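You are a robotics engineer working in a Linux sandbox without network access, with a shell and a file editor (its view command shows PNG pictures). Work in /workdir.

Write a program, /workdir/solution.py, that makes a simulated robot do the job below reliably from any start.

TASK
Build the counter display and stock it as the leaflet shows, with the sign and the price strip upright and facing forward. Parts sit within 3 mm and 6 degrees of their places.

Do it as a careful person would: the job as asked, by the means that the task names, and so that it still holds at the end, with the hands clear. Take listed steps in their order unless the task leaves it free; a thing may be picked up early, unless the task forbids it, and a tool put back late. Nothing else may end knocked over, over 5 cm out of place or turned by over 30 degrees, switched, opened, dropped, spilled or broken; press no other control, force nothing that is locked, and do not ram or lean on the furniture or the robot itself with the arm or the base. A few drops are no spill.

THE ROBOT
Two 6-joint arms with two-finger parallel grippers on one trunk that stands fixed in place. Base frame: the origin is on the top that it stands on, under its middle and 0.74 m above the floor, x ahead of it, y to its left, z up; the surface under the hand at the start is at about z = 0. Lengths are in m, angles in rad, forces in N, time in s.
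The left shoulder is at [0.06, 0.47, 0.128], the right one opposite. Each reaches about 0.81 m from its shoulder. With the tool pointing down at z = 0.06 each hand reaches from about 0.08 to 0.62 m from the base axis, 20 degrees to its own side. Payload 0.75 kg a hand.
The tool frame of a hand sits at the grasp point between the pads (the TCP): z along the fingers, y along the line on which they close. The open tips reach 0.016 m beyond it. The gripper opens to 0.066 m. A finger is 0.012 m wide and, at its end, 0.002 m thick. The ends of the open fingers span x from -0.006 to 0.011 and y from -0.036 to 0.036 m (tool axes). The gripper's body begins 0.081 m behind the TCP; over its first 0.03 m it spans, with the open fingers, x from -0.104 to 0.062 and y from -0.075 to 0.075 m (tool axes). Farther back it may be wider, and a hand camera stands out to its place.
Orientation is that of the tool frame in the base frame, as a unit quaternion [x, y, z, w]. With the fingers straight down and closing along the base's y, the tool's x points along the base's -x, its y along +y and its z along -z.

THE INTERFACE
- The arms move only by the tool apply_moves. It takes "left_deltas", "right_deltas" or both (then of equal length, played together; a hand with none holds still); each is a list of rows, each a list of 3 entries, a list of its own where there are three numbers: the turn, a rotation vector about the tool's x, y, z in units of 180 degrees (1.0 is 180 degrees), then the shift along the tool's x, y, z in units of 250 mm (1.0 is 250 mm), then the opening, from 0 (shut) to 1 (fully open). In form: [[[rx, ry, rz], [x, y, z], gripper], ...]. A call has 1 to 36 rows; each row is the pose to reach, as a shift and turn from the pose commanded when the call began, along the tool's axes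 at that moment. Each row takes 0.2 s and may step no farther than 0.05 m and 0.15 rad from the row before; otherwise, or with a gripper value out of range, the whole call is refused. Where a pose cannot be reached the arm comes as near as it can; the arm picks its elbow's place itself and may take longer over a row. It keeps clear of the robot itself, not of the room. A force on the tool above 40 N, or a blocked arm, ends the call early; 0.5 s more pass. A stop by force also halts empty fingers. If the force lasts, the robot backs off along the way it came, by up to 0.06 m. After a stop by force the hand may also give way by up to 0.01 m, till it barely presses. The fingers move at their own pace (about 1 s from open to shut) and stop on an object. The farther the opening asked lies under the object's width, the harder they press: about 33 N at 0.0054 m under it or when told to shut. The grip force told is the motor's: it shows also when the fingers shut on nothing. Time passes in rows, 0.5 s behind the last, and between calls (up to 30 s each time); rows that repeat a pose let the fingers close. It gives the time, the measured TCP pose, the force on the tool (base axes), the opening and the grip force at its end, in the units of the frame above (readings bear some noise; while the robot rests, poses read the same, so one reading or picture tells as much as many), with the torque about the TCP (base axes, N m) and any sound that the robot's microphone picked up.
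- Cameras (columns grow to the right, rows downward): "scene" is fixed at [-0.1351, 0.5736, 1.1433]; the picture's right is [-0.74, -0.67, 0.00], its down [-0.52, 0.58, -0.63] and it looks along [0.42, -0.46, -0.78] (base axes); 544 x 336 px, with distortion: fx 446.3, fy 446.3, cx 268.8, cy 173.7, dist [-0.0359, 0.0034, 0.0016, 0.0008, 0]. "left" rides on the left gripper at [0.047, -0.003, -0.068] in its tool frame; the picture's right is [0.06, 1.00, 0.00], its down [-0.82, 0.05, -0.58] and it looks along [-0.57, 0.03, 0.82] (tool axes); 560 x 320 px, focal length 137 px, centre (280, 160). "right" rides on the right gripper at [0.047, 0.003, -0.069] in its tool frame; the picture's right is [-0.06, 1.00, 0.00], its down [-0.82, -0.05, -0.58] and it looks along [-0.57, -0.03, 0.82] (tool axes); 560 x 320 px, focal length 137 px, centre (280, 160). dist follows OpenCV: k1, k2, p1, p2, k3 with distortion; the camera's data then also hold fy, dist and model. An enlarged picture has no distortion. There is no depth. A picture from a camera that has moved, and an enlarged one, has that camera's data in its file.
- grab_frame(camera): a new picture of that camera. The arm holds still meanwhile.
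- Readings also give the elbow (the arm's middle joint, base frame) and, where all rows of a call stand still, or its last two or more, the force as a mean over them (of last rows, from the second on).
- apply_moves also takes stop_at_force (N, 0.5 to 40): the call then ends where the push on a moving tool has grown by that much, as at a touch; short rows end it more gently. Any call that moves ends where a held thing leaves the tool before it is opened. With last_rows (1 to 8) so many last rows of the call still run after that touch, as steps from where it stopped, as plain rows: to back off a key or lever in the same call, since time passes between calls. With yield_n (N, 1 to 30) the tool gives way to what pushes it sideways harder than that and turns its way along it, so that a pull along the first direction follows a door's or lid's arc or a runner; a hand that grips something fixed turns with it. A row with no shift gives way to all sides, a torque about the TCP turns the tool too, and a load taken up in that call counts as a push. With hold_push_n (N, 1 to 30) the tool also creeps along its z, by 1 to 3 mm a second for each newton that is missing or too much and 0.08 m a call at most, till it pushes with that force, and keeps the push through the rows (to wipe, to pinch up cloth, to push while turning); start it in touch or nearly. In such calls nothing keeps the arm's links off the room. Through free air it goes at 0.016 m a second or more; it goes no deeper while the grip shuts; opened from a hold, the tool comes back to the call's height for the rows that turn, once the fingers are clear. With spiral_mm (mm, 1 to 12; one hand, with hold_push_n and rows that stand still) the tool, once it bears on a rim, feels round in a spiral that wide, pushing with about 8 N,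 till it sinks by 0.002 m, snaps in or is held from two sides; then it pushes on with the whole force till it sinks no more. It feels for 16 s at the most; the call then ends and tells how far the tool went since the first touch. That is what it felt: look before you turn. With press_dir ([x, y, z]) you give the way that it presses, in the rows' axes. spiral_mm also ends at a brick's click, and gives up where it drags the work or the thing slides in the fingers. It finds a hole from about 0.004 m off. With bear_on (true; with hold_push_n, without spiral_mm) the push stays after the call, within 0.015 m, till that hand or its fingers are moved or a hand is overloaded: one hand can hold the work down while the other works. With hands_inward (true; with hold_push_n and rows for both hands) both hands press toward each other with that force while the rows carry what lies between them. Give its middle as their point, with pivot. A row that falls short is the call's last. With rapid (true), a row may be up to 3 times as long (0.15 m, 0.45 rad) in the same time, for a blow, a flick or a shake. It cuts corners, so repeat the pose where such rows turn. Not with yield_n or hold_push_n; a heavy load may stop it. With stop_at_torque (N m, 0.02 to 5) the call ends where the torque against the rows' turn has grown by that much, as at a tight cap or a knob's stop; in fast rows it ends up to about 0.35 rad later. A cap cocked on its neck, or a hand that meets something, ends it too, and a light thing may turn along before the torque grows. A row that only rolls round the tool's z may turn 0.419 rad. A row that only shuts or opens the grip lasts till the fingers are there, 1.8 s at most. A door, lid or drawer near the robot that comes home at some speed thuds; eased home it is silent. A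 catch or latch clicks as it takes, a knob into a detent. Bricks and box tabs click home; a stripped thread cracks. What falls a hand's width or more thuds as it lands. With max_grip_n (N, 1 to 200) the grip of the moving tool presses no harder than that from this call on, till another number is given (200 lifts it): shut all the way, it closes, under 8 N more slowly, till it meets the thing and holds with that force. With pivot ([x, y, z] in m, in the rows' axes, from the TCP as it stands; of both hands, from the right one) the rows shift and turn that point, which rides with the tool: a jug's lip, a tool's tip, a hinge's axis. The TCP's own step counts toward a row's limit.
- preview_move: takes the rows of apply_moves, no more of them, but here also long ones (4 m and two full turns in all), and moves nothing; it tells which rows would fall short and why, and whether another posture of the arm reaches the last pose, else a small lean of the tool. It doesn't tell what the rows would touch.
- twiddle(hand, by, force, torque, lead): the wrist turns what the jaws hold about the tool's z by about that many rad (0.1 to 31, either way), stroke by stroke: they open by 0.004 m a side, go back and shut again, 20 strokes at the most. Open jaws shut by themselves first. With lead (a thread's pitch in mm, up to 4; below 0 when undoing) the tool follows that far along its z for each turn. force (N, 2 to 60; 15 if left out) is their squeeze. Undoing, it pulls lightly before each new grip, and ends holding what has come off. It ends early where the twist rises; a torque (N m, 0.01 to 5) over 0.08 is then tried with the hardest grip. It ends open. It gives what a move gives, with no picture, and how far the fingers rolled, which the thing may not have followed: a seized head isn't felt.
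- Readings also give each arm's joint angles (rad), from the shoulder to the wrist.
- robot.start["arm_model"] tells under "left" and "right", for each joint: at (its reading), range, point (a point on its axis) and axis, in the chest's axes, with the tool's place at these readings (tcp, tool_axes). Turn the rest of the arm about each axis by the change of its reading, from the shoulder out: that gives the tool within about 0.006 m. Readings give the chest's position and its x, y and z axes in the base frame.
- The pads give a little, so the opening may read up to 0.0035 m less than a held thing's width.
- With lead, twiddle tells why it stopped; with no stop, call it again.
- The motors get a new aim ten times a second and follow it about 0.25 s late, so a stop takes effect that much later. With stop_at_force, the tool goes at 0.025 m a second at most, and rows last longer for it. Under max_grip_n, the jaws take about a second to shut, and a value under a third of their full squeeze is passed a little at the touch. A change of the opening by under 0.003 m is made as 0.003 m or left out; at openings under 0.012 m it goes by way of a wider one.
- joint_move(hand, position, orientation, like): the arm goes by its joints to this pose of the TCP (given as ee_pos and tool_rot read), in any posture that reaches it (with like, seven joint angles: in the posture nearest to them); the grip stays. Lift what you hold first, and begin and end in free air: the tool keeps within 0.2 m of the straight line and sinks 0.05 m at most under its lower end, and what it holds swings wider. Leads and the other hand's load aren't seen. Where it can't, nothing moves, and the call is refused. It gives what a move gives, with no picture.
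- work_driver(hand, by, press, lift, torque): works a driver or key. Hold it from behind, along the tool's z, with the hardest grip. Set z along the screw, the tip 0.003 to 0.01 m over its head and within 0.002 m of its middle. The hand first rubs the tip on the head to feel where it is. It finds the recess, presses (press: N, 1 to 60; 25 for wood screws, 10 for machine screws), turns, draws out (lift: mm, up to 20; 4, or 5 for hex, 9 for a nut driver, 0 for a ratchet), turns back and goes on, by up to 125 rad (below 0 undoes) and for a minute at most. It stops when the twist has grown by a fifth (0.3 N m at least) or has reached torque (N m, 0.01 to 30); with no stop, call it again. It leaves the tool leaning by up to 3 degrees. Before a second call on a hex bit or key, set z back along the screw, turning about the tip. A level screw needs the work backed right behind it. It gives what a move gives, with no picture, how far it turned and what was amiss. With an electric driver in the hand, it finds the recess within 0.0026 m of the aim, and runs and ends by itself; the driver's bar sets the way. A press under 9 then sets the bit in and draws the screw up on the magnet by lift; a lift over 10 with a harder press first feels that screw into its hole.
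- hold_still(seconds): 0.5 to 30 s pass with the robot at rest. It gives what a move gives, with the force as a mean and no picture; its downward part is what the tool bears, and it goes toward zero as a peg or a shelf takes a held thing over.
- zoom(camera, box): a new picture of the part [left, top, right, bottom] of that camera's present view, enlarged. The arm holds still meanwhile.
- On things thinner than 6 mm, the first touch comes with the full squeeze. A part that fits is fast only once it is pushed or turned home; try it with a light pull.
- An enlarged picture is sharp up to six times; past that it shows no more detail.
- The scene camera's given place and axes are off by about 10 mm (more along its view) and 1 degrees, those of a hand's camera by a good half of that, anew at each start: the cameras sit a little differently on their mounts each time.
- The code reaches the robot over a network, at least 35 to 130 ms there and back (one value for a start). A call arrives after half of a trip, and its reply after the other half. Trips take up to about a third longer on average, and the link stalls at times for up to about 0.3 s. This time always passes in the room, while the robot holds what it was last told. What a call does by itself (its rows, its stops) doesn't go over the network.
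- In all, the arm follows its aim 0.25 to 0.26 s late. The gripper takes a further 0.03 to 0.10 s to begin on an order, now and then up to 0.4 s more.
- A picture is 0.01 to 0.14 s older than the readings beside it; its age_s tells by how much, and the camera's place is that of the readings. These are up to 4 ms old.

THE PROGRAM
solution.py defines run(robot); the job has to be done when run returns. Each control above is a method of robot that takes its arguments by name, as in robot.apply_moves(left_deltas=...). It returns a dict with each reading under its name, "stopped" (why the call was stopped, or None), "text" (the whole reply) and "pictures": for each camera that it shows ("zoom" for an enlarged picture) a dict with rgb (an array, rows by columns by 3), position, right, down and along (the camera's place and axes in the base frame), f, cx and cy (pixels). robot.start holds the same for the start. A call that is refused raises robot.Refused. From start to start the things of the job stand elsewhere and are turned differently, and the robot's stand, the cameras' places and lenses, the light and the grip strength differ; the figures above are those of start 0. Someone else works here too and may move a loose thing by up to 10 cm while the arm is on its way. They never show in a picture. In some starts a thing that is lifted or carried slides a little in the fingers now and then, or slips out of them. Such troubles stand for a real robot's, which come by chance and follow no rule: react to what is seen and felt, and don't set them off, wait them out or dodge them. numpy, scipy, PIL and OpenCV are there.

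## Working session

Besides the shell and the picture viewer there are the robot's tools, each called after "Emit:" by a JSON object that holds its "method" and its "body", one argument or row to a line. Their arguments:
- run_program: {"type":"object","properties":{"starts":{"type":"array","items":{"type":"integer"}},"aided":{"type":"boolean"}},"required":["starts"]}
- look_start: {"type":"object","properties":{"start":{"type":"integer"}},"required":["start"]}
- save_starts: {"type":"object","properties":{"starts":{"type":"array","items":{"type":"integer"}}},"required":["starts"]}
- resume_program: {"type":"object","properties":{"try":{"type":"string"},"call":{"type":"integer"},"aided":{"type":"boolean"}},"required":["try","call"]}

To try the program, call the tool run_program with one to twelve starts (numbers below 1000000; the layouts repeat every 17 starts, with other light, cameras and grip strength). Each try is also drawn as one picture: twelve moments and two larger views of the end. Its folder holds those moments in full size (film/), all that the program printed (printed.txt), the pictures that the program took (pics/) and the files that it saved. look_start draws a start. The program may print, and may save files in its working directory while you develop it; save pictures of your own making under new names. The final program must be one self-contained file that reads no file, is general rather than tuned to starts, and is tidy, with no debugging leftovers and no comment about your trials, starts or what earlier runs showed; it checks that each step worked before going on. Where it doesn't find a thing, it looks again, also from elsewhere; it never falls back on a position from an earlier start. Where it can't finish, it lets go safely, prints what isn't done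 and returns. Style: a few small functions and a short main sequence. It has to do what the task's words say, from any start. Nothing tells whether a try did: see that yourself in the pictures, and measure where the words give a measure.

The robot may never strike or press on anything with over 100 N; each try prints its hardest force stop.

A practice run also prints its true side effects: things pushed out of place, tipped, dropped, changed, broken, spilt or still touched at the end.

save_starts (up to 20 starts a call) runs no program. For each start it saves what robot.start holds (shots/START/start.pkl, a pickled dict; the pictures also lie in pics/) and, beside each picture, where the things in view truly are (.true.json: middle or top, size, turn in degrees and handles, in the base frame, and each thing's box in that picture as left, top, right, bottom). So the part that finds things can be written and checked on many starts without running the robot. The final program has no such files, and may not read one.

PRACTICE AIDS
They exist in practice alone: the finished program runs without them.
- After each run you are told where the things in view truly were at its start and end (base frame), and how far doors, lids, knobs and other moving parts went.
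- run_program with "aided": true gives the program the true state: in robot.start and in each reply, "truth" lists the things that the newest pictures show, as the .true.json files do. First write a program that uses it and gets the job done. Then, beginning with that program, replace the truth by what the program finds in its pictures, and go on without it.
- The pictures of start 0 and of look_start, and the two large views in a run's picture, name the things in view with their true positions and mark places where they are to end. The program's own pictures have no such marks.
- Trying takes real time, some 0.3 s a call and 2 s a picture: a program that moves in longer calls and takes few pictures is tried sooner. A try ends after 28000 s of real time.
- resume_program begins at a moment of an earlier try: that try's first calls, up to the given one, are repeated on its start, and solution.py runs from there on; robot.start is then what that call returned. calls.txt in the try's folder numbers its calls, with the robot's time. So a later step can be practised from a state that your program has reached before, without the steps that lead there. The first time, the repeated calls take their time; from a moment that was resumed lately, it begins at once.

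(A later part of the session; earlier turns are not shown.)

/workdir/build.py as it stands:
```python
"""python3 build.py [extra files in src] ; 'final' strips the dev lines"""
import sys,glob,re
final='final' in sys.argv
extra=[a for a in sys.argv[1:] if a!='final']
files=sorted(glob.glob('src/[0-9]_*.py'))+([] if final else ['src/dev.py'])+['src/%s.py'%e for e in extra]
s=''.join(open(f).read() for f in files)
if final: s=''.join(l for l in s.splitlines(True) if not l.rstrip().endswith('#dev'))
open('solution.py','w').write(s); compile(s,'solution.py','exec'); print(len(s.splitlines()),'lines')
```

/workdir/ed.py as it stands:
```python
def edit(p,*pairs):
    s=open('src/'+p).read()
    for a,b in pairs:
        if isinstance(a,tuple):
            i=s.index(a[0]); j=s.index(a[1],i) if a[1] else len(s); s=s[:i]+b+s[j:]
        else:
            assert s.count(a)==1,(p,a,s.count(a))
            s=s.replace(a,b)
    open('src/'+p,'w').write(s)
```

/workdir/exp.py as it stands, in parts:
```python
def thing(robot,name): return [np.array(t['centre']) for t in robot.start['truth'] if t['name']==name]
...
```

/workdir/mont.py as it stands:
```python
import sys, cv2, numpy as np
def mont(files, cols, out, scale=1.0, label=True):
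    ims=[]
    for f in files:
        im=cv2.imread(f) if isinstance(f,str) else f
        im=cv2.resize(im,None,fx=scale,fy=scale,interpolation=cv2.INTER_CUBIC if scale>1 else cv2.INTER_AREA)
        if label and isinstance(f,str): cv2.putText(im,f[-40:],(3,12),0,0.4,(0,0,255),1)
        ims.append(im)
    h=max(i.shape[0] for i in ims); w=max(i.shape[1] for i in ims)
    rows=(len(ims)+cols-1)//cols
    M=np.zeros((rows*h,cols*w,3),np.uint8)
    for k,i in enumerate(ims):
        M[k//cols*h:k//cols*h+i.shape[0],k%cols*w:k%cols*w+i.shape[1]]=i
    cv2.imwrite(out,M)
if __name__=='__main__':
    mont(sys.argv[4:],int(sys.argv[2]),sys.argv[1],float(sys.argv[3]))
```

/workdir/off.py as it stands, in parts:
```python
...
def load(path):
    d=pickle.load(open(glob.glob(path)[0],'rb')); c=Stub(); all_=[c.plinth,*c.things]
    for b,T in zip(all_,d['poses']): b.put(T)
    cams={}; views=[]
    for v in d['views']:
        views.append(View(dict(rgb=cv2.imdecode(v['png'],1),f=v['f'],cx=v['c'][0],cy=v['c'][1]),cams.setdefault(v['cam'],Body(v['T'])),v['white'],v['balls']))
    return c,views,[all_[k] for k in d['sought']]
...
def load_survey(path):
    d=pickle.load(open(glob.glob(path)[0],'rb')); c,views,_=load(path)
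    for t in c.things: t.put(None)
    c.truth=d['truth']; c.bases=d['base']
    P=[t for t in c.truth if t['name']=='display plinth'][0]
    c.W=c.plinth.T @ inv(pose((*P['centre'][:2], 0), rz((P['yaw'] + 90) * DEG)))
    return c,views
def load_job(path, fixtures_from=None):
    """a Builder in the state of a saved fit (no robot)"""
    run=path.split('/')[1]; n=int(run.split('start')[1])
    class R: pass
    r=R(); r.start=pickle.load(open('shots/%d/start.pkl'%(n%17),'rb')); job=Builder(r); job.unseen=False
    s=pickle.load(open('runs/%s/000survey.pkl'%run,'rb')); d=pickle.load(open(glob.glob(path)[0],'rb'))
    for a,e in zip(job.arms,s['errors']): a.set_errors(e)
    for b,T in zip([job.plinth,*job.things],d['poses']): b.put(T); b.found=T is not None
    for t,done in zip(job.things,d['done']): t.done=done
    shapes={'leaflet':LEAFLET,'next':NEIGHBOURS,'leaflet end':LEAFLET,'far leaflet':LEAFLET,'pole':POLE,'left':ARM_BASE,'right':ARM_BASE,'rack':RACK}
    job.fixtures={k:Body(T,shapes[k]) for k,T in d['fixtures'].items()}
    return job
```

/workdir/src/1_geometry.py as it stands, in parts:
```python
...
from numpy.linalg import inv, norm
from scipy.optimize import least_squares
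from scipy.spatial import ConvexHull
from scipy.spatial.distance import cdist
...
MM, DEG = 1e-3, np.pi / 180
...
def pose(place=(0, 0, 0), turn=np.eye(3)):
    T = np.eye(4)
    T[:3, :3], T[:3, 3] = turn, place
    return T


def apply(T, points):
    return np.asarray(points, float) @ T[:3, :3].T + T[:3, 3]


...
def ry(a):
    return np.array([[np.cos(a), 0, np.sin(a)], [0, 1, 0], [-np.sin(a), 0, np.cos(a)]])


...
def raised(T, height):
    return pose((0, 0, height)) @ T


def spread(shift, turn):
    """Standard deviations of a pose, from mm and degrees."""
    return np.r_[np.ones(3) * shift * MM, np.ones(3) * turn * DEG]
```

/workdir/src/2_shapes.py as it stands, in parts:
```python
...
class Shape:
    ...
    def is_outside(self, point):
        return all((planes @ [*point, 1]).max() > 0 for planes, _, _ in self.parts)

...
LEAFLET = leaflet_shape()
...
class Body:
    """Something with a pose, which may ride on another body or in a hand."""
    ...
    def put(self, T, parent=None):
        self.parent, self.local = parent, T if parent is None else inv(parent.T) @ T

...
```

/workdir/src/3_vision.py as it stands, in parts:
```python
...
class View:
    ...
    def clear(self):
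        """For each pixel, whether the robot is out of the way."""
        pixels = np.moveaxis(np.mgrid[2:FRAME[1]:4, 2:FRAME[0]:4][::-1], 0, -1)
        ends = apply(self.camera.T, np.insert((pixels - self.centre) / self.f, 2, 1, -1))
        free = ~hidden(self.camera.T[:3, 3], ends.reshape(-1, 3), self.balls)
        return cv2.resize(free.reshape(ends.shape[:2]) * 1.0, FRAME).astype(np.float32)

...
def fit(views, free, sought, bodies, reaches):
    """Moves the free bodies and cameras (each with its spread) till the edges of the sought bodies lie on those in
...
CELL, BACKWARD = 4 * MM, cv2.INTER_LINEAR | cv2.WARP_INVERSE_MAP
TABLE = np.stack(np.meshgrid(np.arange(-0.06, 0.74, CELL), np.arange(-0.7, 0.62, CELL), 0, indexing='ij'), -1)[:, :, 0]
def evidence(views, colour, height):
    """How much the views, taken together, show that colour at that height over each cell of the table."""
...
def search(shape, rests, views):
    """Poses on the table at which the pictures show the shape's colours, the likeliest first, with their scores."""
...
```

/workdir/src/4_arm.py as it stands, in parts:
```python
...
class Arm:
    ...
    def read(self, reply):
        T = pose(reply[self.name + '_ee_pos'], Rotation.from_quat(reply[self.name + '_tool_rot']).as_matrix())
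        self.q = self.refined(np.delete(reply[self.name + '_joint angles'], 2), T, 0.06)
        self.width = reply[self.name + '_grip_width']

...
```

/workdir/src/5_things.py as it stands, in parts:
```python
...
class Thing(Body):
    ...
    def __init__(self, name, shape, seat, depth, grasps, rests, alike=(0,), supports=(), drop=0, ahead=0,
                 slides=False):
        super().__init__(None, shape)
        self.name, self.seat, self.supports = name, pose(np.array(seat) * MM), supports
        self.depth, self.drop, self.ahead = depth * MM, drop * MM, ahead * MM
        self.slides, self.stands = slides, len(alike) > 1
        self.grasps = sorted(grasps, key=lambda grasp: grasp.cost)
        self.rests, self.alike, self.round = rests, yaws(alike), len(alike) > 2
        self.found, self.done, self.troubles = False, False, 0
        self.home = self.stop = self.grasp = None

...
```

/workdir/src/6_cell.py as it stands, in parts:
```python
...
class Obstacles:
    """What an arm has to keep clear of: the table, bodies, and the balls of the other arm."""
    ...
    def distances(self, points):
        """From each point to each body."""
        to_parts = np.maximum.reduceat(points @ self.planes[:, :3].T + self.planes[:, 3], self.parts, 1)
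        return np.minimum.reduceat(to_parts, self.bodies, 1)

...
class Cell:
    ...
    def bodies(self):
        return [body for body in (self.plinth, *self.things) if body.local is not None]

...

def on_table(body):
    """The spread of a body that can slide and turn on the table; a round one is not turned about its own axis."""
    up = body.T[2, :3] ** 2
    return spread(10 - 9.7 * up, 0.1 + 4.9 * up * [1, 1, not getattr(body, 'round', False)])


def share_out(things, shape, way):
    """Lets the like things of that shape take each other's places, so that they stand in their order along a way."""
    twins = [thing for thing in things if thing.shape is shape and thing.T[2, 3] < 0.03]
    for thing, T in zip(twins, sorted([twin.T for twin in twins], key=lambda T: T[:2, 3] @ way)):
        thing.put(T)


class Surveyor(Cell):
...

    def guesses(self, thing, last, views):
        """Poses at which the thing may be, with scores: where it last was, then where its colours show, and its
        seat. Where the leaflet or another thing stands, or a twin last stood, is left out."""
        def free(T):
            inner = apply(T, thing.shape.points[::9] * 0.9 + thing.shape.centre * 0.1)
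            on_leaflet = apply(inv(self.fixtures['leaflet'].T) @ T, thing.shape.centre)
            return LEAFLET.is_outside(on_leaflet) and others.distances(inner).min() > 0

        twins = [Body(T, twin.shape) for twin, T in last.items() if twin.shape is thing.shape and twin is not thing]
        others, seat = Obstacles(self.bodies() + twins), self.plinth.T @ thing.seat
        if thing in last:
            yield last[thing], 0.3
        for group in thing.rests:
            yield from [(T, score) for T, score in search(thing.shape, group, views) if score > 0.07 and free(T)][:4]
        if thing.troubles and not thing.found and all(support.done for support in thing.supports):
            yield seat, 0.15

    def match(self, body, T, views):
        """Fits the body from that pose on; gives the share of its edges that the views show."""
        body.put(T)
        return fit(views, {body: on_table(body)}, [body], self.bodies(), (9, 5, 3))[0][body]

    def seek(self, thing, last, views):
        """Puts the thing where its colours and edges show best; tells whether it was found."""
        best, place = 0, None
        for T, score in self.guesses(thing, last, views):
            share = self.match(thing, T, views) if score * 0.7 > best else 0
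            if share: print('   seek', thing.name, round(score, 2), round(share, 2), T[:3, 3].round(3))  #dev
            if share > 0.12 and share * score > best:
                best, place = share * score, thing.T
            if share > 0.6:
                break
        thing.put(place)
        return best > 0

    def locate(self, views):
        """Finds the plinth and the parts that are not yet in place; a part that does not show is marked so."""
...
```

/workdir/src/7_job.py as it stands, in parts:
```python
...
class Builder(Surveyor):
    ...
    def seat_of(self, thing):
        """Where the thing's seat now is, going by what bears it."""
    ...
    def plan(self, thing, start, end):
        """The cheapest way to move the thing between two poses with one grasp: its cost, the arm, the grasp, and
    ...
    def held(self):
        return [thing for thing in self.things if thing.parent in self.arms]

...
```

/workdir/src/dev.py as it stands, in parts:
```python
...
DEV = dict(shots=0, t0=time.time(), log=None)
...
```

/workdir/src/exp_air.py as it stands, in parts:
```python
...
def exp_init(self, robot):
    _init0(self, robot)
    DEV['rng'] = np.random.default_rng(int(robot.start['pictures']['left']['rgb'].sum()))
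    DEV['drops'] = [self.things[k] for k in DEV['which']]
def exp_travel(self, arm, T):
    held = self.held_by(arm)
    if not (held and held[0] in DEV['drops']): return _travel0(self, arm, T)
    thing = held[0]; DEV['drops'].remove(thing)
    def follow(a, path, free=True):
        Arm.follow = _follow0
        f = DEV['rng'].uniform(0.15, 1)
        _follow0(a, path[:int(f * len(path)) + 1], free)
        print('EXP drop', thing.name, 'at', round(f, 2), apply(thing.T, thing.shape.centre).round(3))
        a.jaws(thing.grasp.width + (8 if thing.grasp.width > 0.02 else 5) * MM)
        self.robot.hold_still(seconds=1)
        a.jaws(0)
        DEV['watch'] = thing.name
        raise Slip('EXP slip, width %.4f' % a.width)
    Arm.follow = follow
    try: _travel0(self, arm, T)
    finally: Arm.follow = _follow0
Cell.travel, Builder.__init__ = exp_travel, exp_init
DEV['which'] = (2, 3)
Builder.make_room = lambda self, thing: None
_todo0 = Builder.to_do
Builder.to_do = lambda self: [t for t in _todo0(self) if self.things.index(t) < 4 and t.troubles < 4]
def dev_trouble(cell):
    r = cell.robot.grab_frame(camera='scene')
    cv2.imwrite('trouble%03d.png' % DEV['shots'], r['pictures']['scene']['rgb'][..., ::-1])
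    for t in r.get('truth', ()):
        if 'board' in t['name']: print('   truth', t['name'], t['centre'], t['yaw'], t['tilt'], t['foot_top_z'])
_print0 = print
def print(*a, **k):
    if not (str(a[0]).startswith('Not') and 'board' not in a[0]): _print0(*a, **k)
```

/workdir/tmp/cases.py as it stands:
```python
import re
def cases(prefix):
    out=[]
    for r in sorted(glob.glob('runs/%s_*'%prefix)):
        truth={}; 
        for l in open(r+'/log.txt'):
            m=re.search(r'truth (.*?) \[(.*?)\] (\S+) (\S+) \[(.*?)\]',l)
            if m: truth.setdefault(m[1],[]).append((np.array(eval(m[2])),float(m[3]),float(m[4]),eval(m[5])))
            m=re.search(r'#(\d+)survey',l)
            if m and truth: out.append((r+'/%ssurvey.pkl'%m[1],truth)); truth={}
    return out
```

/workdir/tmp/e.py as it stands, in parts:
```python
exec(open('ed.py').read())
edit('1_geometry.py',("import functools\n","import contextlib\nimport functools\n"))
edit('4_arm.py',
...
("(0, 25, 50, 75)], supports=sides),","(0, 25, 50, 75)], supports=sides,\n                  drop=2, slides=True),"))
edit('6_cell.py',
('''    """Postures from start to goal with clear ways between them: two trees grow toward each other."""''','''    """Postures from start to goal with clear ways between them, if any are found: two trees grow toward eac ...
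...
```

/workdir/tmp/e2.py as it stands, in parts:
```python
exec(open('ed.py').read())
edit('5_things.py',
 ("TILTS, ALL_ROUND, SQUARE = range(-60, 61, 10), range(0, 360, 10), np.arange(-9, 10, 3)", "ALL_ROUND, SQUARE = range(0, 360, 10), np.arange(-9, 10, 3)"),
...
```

View /workdir/tmp/v.jpg

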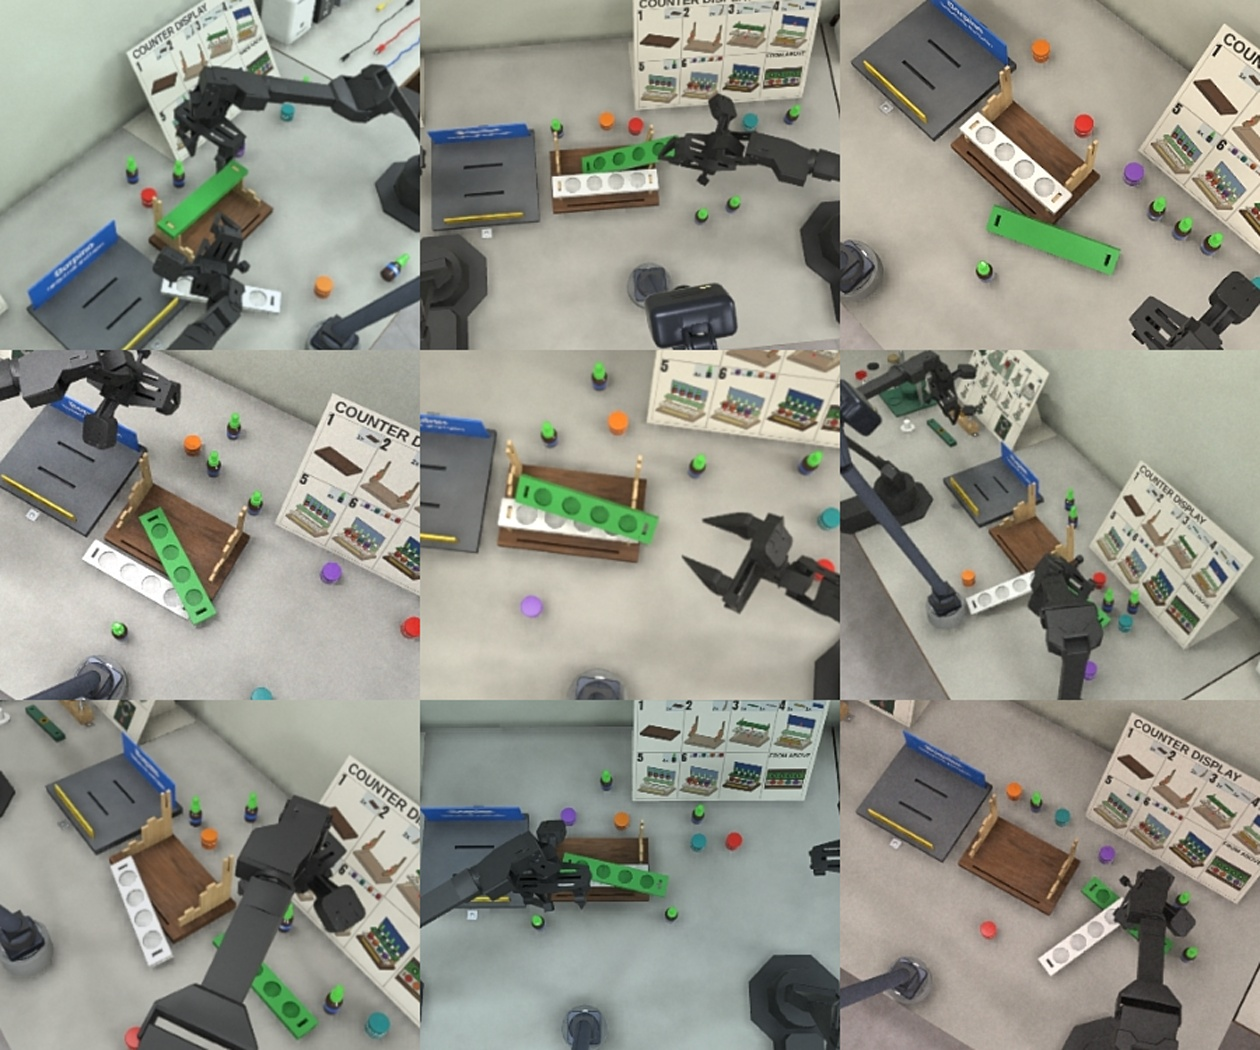

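```bash
cd /workdir; cat > tmp/t6.py <<'EOF'
exec(open('off.py').read()); exec(open('tmp/cases.py').read())
import sys
from scipy.optimize import differential_evolution
from scipy.ndimage import map_coordinates
def print(*a,**k): pass
def search_freely(shape, starts, views):
    points, colours, weights = map(np.array, zip(*shape.probes))
    volumes = {c: np.stack([evidence(views, c, z * CELL) for z in range(42)], -1) for c in set(colours)}
    def poses(x,T):
        R = Rotation.from_rotvec(x[3:].T).as_matrix() @ T[:3, :3]
        return R, apply(T, shape.centre) + x[:3].T
    def miss(x,T):
        R, middle = poses(x,T)
        cells = (R @ (points - shape.centre).T + (middle - TABLE[0, 0])[..., None]).swapaxes(0, 1) / CELL
        return -sum(map_coordinates(v, cells[..., colours == c], order=1) @ weights[colours == c] for c, v in volumes.items())
    out=[]
    for T in starts:
        r = differential_evolution(miss, [(-0.05, 0.05)] * 2 + [(0, 0.1)] + [(-0.65, 0.65)] * 2 + [(-0.3, 0.3)], (T,), 'rand1bin', 120, 25, tol=0.003, recombination=0.9, mutation=(0.3,0.8), vectorized=True, updating='deferred', polish=False, seed=1)
        R, middle = poses(r.x,T)
        out.append((pose(middle, R) @ pose(-shape.centre), -r.fun * 2 / np.abs(weights).sum()))
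    return out
seen={}
todo=[]
for p,t in cases('030'):
    d=pickle.load(open(p,'rb'))
    for k,v in t.items():
        i=2 if k[0]=='w' else 3
        key=(p.split('/')[1],i,v[0][2])
        if not d['done'][i] and (v[0][2]>1 or v[0][0][2]>0.009) and seen.get(key,0)<2 and v[0][2]<100:
            seen[key]=seen.get(key,0)+1; todo.append((p,i,v[0]))
for p,i,(c,yaw,tilt,ft) in todo[int(sys.argv[1])::2]:
    job=load_job(p); _,views,_=load(p); th=job.things[i]; t0=time.time()
    P=pickle.load(open(glob.glob(p.rsplit('/',1)[0]+'/001*')[0],'rb'))['poses'][0]
    tr=pickle.load(open(p.rsplit('/',1)[0]+'/000survey.pkl','rb'))['truth']; pc=np.array([t['centre'] for t in tr if t['name']=='display plinth'][0])
    c=apply(P,c-pc*[1,1,0])
    th.put(None)
    leaf=job.fixtures['leaflet'].T
    starts=[T for T,s in search(th.shape,th.rests[0],views) if LEAFLET.is_outside(apply(inv(leaf)@T,th.shape.centre))][:2]
    res=[]
    for T,s in search_freely(th.shape,starts,views):
        e0=(apply(T,th.shape.centre)-c)/MM; t1=np.degrees(np.arccos(T[2,2]))
        th.put(T); sh=fit(views,{th:spread(10,5)},[th],job.bodies(),(9,5,3))[0][th]
        res.append('%.2f*%.2f e0 %d t0 %d -> %s %.0f'%(s,sh,norm(e0),t1,np.round((apply(th.T,th.shape.centre)-c)/MM).astype(int),np.degrees(np.arccos(th.T[2,2]))))
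    builtins.print(p[14:-10],th.name[0],int(tilt),'|',' | '.join(res),'%.0fs'%(time.time()-t0),flush=True)
EOF
(OMP_NUM_THREADS=1 python3 - 0 < tmp/t6.py > tmp/a.txt 2>&1 &); OMP_NUM_THREADS=1 timeout 550 python3 - 1 < tmp/t6.py > tmp/b.txt 2>&1; sleep 10; sort -n tmp/a.txt tmp/b.txt
```

```text
0/031 w 6 | 0.42*0.70 e0 6 t0 9 -> [0 1 1] 6 | 0.27*0.14 e0 579 t0 33 -> [348 459  51] 31 2s
0/035 w 6 | 0.47*0.44 e0 6 t0 15 -> [0 1 5] 21 | 0.47*0.46 e0 6 t0 15 -> [0 1 5] 22 2s
1/029 w 4 | 0.49*0.45 e0 5 t0 22 -> [ 0 -2  4] 22 | 0.35*0.21 e0 841 t0 41 -> [286 786  55] 42 2s
1/033 w 4 | 0.53*0.36 e0 5 t0 23 -> [ 0 -2  5] 19 | 0.53*0.36 e0 5 t0 23 -> [ 0 -2  5] 19 2s
3/034 g 27 | 0.40*0.81 e0 2 t0 29 -> [-1  0  1] 27 | 0.40*0.81 e0 2 t0 30 -> [-1  0  1] 27 3s
3/036 g 27 | 0.43*0.75 e0 2 t0 29 -> [0 0 1] 27 | 0.43*0.75 e0 2 t0 29 -> [0 0 1] 27 3s
4/029 w 6 | 0.45*0.48 e0 7 t0 23 -> [0 1 7] 19 | 0.45*0.48 e0 7 t0 23 -> [0 1 7] 19 2s
5/021 w 25 | 0.41*0.41 e0 6 t0 37 -> [-2  0  3] 46 | 0.41*0.41 e0 5 t0 37 -> [-2  0  3] 46 2s
5/023 w 25 | 0.42*0.22 e0 6 t0 37 -> [-2  0  5] 44 | 0.42*0.23 e0 6 t0 37 -> [-2  0  5] 44 2s
5/033 g 0 | 0.57*0.64 e0 6 t0 38 -> [0 1 1] 7 | 0.57*0.53 e0 6 t0 39 -> [0 1 2] 10 3s
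5/034 g 0 | 0.51*0.46 e0 2 t0 38 -> [0 1 3] 25 | 0.51*0.47 e0 2 t0 38 -> [0 1 3] 25 3s
7/026 w 0 | 0.50*0.83 e0 5 t0 3 -> [1 0 1] 1 | 0.50*0.83 e0 5 t0 3 -> [1 0 1] 1 3s
7/027 w 0 | 0.43*0.56 e0 9 t0 7 -> [0 0 3] 3 | 0.43*0.52 e0 9 t0 7 -> [-1  0  3] 3 3s
8/034 g 35 | 0.48*0.89 e0 2 t0 38 -> [0 0 0] 35 | 0.48*0.89 e0 2 t0 38 -> [0 0 0] 35 3s
8/035 g 35 | 0.40*0.89 e0 5 t0 38 -> [0 1 1] 35 | 0.25*0.48 e0 54 t0 38 -> [13 49  1] 35 3s
9/044 g 0 | 0.48*0.82 e0 1 t0 17 -> [ 1 -1  0] 1 | 0.48*0.83 e0 0 t0 15 -> [ 1 -1  0] 1 3s
9/045 g 0 | 0.45*0.83 e0 2 t0 16 -> [ 1 -1  0] 1 | 0.45*0.83 e0 2 t0 16 -> [ 1 -1  0] 1 3s
11/021 w 12 | 0.50*0.78 e0 4 t0 14 -> [0 0 2] 11 | 0.34*0.15 e0 23 t0 15 -> [-20   5   1] 11 3s
11/023 w 12 | 0.42*0.52 e0 7 t0 28 -> [ 1 -1  3] 16 | 0.42*0.46 e0 7 t0 28 -> [ 1 -1  5] 20 2s
11/032 g 21 | 0.51*0.71 e0 2 t0 34 -> [1 2 1] 22 | 0.51*0.71 e0 2 t0 34 -> [1 2 1] 22 3s
11/032 w 21 | 0.49*0.77 e0 6 t0 30 -> [0 1 2] 21 | 0.20*0.06 e0 760 t0 14 -> [407 641  66] 13 2s
11/035 g 21 | 0.52*0.71 e0 1 t0 17 -> [0 1 0] 21 | 0.52*0.71 e0 1 t0 17 -> [0 1 0] 21 3s
11/035 w 21 | 0.41*0.72 e0 3 t0 19 -> [0 0 2] 21 | 0.16*0.02 e0 612 t0 1 -> [ 134 -592  -27] 4 2s
13/029 w 18 | 0.26*0.10 e0 736 t0 5 -> [355 645 -13] 3 | 0.26*0.10 e0 736 t0 6 -> [355 646 -13] 3 2s
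13/030 w 18 | 0.45*0.29 e0 5 t0 36 -> [-2 -2  7] 34 | 0.45*0.30 e0 5 t0 36 -> [-2 -2  7] 34 2s
```

```bash
cd /workdir; python3 - <<'EOF'
exec(open('ed.py').read())
edit('1_geometry.py',("from scipy.optimize import least_squares\n","from scipy.ndimage import map_coordinates\nfrom scipy.optimize import differential_evolution, least_squares\n"))
s=open('src/3_vision.py').read()
s+='''

def search_aloft(shape, starts, views):
    """Near each of the poses, the raised and pitched one at which the pictures show the shape's colours best, and
    its score."""
    def moved(x, T):
        return apply(T, shape.centre) + x[:3].T, T[:3, :3] @ Rotation.from_euler('ZX', x[3:].T).as_matrix()

    def miss(x, T):
        middle, R = moved(x, T)
        cells = (R @ (points - shape.centre).T + (middle - TABLE[0, 0])[..., None]).swapaxes(0, 1) / CELL
        return -sum(map_coordinates(volume, cells, order=1) @ (weights * (colours == colour))
                    for colour, volume in volumes.items())

    points, colours, weights = map(np.array, zip(*shape.probes))
    volumes = {colour: np.dstack([evidence(views, colour, z * CELL) for z in range(45)]) for colour in set(colours)}
    bounds = [(-0.05, 0.05), (-0.05, 0.05), (0, 0.1), (-0.3, 0.3), (-0.65, 0.65)]
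    for T in starts:
        best = differential_evolution(miss, bounds, (T,), 'rand1bin', maxiter=120, popsize=25, recombination=0.9,
                                      vectorized=True, updating='deferred', polish=False)
        yield pose(*moved(best.x, T)) @ pose(-shape.centre), -2 * best.fun / np.abs(weights).sum()
'''
open('src/3_vision.py','w').write(s)
edit('5_things.py',("self.found, self.done, self.troubles = False, False, 0","self.found, self.propped, self.done, self.troubles = False, False, False, 0"))
edit('6_cell.py',
(('def on_table(body):','def share_out'),'''def on_table(body):
    """The spread of a body that can slide and turn on the table; a round one is not turned about its own axis, and
    the height and tilt of one that is propped on something are not sure either."""
    up = body.T[2, :3] ** 2
    flat = spread(10 - 9.7 * up, 0.1 + 4.9 * up * [1, 1, not getattr(body, 'round', False)])
    return np.maximum(flat, spread(6, 6) * getattr(body, 'propped', False))


'''),
(('    def guesses(self','    def match(self'),'''    def guesses(self, thing, last, views):
        """Poses at which the thing may be, with scores and whether it would be propped: where it last was, where
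        its colours show, and after trouble also its seat or on top of something. Where the leaflet or another thing
        stands, or a twin last stood, is left out."""
        def off_leaflet(T):
            return LEAFLET.is_outside(apply(inv(self.fixtures['leaflet'].T) @ T, thing.shape.centre))

        def free(T):
            inner = apply(T, thing.shape.points[::9] * 0.9 + thing.shape.centre * 0.1)
            return off_leaflet(T) and others.distances(inner).min() > 0

        twins = [Body(T, twin.shape) for twin, T in last.items() if twin.shape is thing.shape and twin is not thing]
        others, middle = Obstacles(self.bodies() + twins), pose(thing.shape.centre)
        if thing in last:
            yield last[thing], 0.3, thing.propped
        for group in thing.rests:
            peaks = search(thing.shape, group, views)
            yield from [(T, score, False) for T, score in peaks if score > 0.07 and free(T)][:4]
        if thing.troubles and not thing.found and all(support.done for support in thing.supports):
            yield self.plinth.T @ thing.seat, 0.15, False
        if thing.troubles and thing.stands:
            peaks = search(thing.shape, [raised(T, 0.02) for T in thing.rests[0]], views)
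            starts = [raised(T, -0.02) for T, _ in peaks if off_leaflet(T)][:5]
            for T, score in sorted(search_aloft(thing.shape, starts, views), key=lambda found: -found[1])[:2]:
                for roll in (0, 25, -25):
                    yield T @ middle @ pose(turn=ry(roll * DEG)) @ inv(middle), score, True

'''),
("""        return fit(views, {body: on_table(body)}, [body], self.bodies(), (9, 5, 3))[0][body]
""","""        reaches = (9, 7, 5, 4, 3, 3) if getattr(body, 'propped', False) else (9, 5, 3)
        return fit(views, {body: on_table(body)}, [body], self.bodies(), reaches)[0][body]
"""),
("""        best, place = 0, None
        for T, score in self.guesses(thing, last, views):
""","""        best, place, propped = 0, None, False
        for T, score, thing.propped in self.guesses(thing, last, views):
"""),
("best, place = share * score, thing.T\n","best, place, propped = share * score, thing.T, thing.propped\n"),
("""        thing.put(place)
        return best > 0""","""        thing.put(place)
        thing.propped = propped
        return best > 0"""))
EOF
python3 build.py; python3 -c "import scipy; print(scipy.__version__)"; cat > tmp/t7.py <<'EOF'
exec(open('off.py').read()); exec(open('tmp/cases.py').read())
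import sys
LOG=[]
def print(*a,**k): LOG.append(a)
seen={}
todo=[]
for p,t in cases('030'):
    d=pickle.load(open(p,'rb'))
    for k,v in t.items():
        i=2 if k[0]=='w' else 3
        key=(p.split('/')[1],i,v[0][2])
        if not d['done'][i] and (v[0][2]>1 or v[0][0][2]>0.009) and seen.get(key,0)<2 and v[0][2]<100:
            seen[key]=seen.get(key,0)+1; todo.append((p,i,v[0]))
for p,i,(c,yaw,tilt,ft) in todo[int(sys.argv[1])::2]:
    job=load_job(p); _,views,_=load(p); th=job.things[i]; t0=time.time(); LOG.clear()
    P=pickle.load(open(glob.glob(p.rsplit('/',1)[0]+'/001*')[0],'rb'))['poses'][0]
    tr=pickle.load(open(p.rsplit('/',1)[0]+'/000survey.pkl','rb'))['truth']; pc=np.array([t['centre'] for t in tr if t['name']=='display plinth'][0])
    c=apply(P,c-pc*[1,1,0]); th.troubles=1; th.found=False
    if p.startswith('runs/030_start11'): job.things[2].troubles=1
    job.locate(views)
    try: plan=job.plan(th,th.T,job.seat_of(th)); plan='%.1f w%d'%(plan[0],plan[2].width/MM) if len(plan)>1 else 'inf'
    except Exception as e: plan=repr(e)
    builtins.print(p[14:-10],th.name[0],int(tilt),'|',th.found,th.propped,np.round((apply(th.T,th.shape.centre)-c)/MM).astype(int),'%.0f'%np.degrees(np.arccos(th.T[2,2])),[float(l[3]) for l in LOG if l[0]=='   seek' and l[1]==th.name],plan,'%.0fs'%(time.time()-t0),flush=True)
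EOF
(OMP_NUM_THREADS=1 python3 - 0 < tmp/t7.py > tmp/a.txt 2>&1 &); OMP_NUM_THREADS=1 timeout 550 python3 - 1 < tmp/t7.py > tmp/b.txt 2>&1; sleep 25; sort -n tmp/a.txt tmp/b.txt
```

```text
1684 lines
1.16.1
0/031 w 6 | True True [0 1 0] 6 [0.0, 0.19, 0.12, 0.1, 0.09, 0.06, 0.69] 0.1 w48 25s
0/035 w 6 | True True [0 1 0] 6 [0.23, 0.22, 0.12, 0.08, 0.15, 0.06, 0.63] 0.1 w48 22s
1/029 w 4 | True True [ 0 -1  0] 4 [0.06, 0.4, 0.09, 0.15, 0.25, 0.07, 0.81] 0.1 w48 26s
1/033 w 4 | True True [-1 -1  0] 4 [0.38, 0.16, 0.29, 0.63] 0.1 w48 22s
3/034 g 27 | True True [ 0 -1  0] 27 [0.02, 0.18, 0.8] 0.1 w48 30s
3/036 g 27 | True True [ 1 -1  1] 27 [0.15, 0.16, 0.76] 0.1 w48 31s
4/029 w 6 | True True [0 0 1] 5 [0.01, 0.3, 0.22, 0.09, 0.12, 0.07, 0.77] 0.2 w48 27s
5/021 w 25 | True True [ 0  0 -1] 24 [0.01, 0.21, 0.1, 0.13, 0.02, 0.09, 0.61] 2.2 w14 24s
5/023 w 25 | True True [ 0  0 -1] 24 [0.17, 0.15, 0.11, 0.04, 0.12, 0.08, 0.65] 2.1 w14 24s
5/033 g 0 | True True [0 1 1] 0 [0.0, 0.09, 0.09, 0.93] 0.4 w48 24s
5/034 g 0 | True True [0 0 1] 0 [0.01, 0.08, 0.81] 0.7 w48 28s
7/026 w 0 | True True [0 0 1] 1 [0.05, 0.16, 0.08, 0.12, 0.11, 0.09, 0.83] 0.1 w48 22s
7/027 w 0 | True True [0 0 1] 0 [0.12, 0.09, 0.1, 0.04, 0.05, 0.1, 0.67] 0.4 w48 31s
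8/034 g 35 | True True [ 2 -1 -4] 15 [0.02, 0.13, 0.35, 0.37, 0.24, 0.35, 0.37, 0.24] 0.5 w48 26s
8/035 g 35 | True True [ 3  2 -5] 17 [0.03, 0.13, 0.3, 0.31, 0.25, 0.31, 0.3, 0.23] 1.2 w48 26s
9/044 g 0 | True True [ 0 -1  0] 1 [0.03, 0.1, 0.82] 0.8 w48 28s
11/021 w 12 | True True [0 0 1] 12 [0.02, 0.21, 0.12, 0.15, 0.12, 0.06, 0.78] 0.2 w48 28s
11/023 w 12 | True True [ 0 -1  1] 13 [0.18, 0.16, 0.13, 0.07, 0.11, 0.06, 0.66] 0.2 w48 25s
11/032 g 21 | True True [0 1 0] 22 [0.1, 0.13, 0.14, 0.15, 0.08, 0.06, 0.86] 1.9 w48 27s
11/032 w 21 | True True [0 0 1] 21 [0.08, 0.11, 0.06, 0.04, 0.07, 0.05, 0.77] 0.3 w48 22s
11/035 g 21 | True True [0 0 0] 21 [0.13, 0.16, 0.16, 0.11, 0.11, 0.08, 0.77] 1.8 w48 27s
11/035 w 21 | True True [0 0 1] 21 [0.11, 0.17, 0.03, 0.12, 0.1, 0.04, 0.72] 0.6 w48 23s
13/029 w 18 | True True [0 0 0] 17 [0.01, 0.09, 0.1, 0.1, 0.05, 0.08, 0.09, 0.28, 0.2, 0.77] 0.6 w48 26s
13/030 w 18 | True True [0 0 0] 16 [0.02, 0.09, 0.09, 0.1, 0.64] 0.5 w48 26s
```

```bash
cd /workdir; pkill -f "python3 - " ; python3 - <<'EOF'
exec(open('ed.py').read())
edit('6_cell.py',("for roll in (0, 25, -25):","for roll in (0, 20, -20, 40, -40):"))
EOF
python3 build.py; sed -i 's/^for p,i,(c,yaw,tilt,ft) in todo\[int(sys.argv\[1\])::2\]:/todo=[t for t in todo if len(sys.argv)<3 or t[2][2] in eval(sys.argv[2])]\n&/' tmp/t7.py
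(OMP_NUM_THREADS=1 python3 - 0 35,25,18 < tmp/t7.py > tmp/a.txt 2>&1 &); OMP_NUM_THREADS=1 timeout 550 python3 - 1 35,25,18 < tmp/t7.py > tmp/b.txt 2>&1; sleep 15; sort -n tmp/a.txt tmp/b.txt
```

```text
1684 lines
5/021 w 25 | True True [0 0 0] 24 [0.01, 0.21, 0.1, 0.13, 0.02, 0.09, 0.6, 0.65] 2.1 w14 26s
5/023 w 25 | True True [ 0  0 -1] 24 [0.17, 0.15, 0.11, 0.04, 0.12, 0.08, 0.65] 2.1 w14 25s
8/034 g 35 | True True [0 0 0] 35 [0.02, 0.13, 0.35, 0.36, 0.31, 0.89] 2.2 w20 24s
8/035 g 35 | True True [0 0 1] 35 [0.03, 0.13, 0.32, 0.31, 0.24, 0.89] 2.2 w20 25s
13/029 w 18 | True True [0 0 0] 17 [0.01, 0.09, 0.1, 0.1, 0.05, 0.08, 0.22, 0.18, 0.06, 0.21, 0.1, 0.77] 0.7 w48 24s
13/030 w 18 | True True [0 0 0] 16 [0.02, 0.09, 0.09, 0.1, 0.64] 0.6 w48 26s
```

```bash
cd /workdir; python3 - <<'EOF'
s=open('src/exp_air.py').read()
s=s.replace("DEV['drops'] = [self.things[k] for k in DEV['which']]","DEV['drops'] = [self.things[k] for k in (2, 3, *DEV['rng'].choice([6, 7, 8, 9], 2, replace=False), *DEV['rng'].choice([10, 11, 12, 13], 2, replace=False))]")
s=s.replace("if not (held and held[0] in DEV['drops']): return","if not (held and held[0] in DEV['drops'] and held[0].stop is None): return")
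s=s.replace("DEV['which'] = (2, 3)\nBuilder.make_room = lambda self, thing: None\n","")
s=s.replace("if self.things.index(t) < 4 and t.troubles < 4]","if t.troubles < 4]")
s=s.replace("if 'board' in t['name']: print","if DEV.get('watch', 'x').split()[0] in t['name'] and t['name'].split()[-1] in ('board', 'jar', 'spray'): print")
s=s[:s.index("_print0 = print")]+'''_print0 = print
def print(*a, **k):
    if str(a[0]).startswith('Trouble'): builtins.print('%4d' % (time.time() - DEV['t0']), *a, file=DEV['log'], flush=True)
    else: _print0(*a, **k)
'''
open('src/exp_air.py','w').write(s)
EOF
python3 build.py exp_air
```

```text
1720 lines
```

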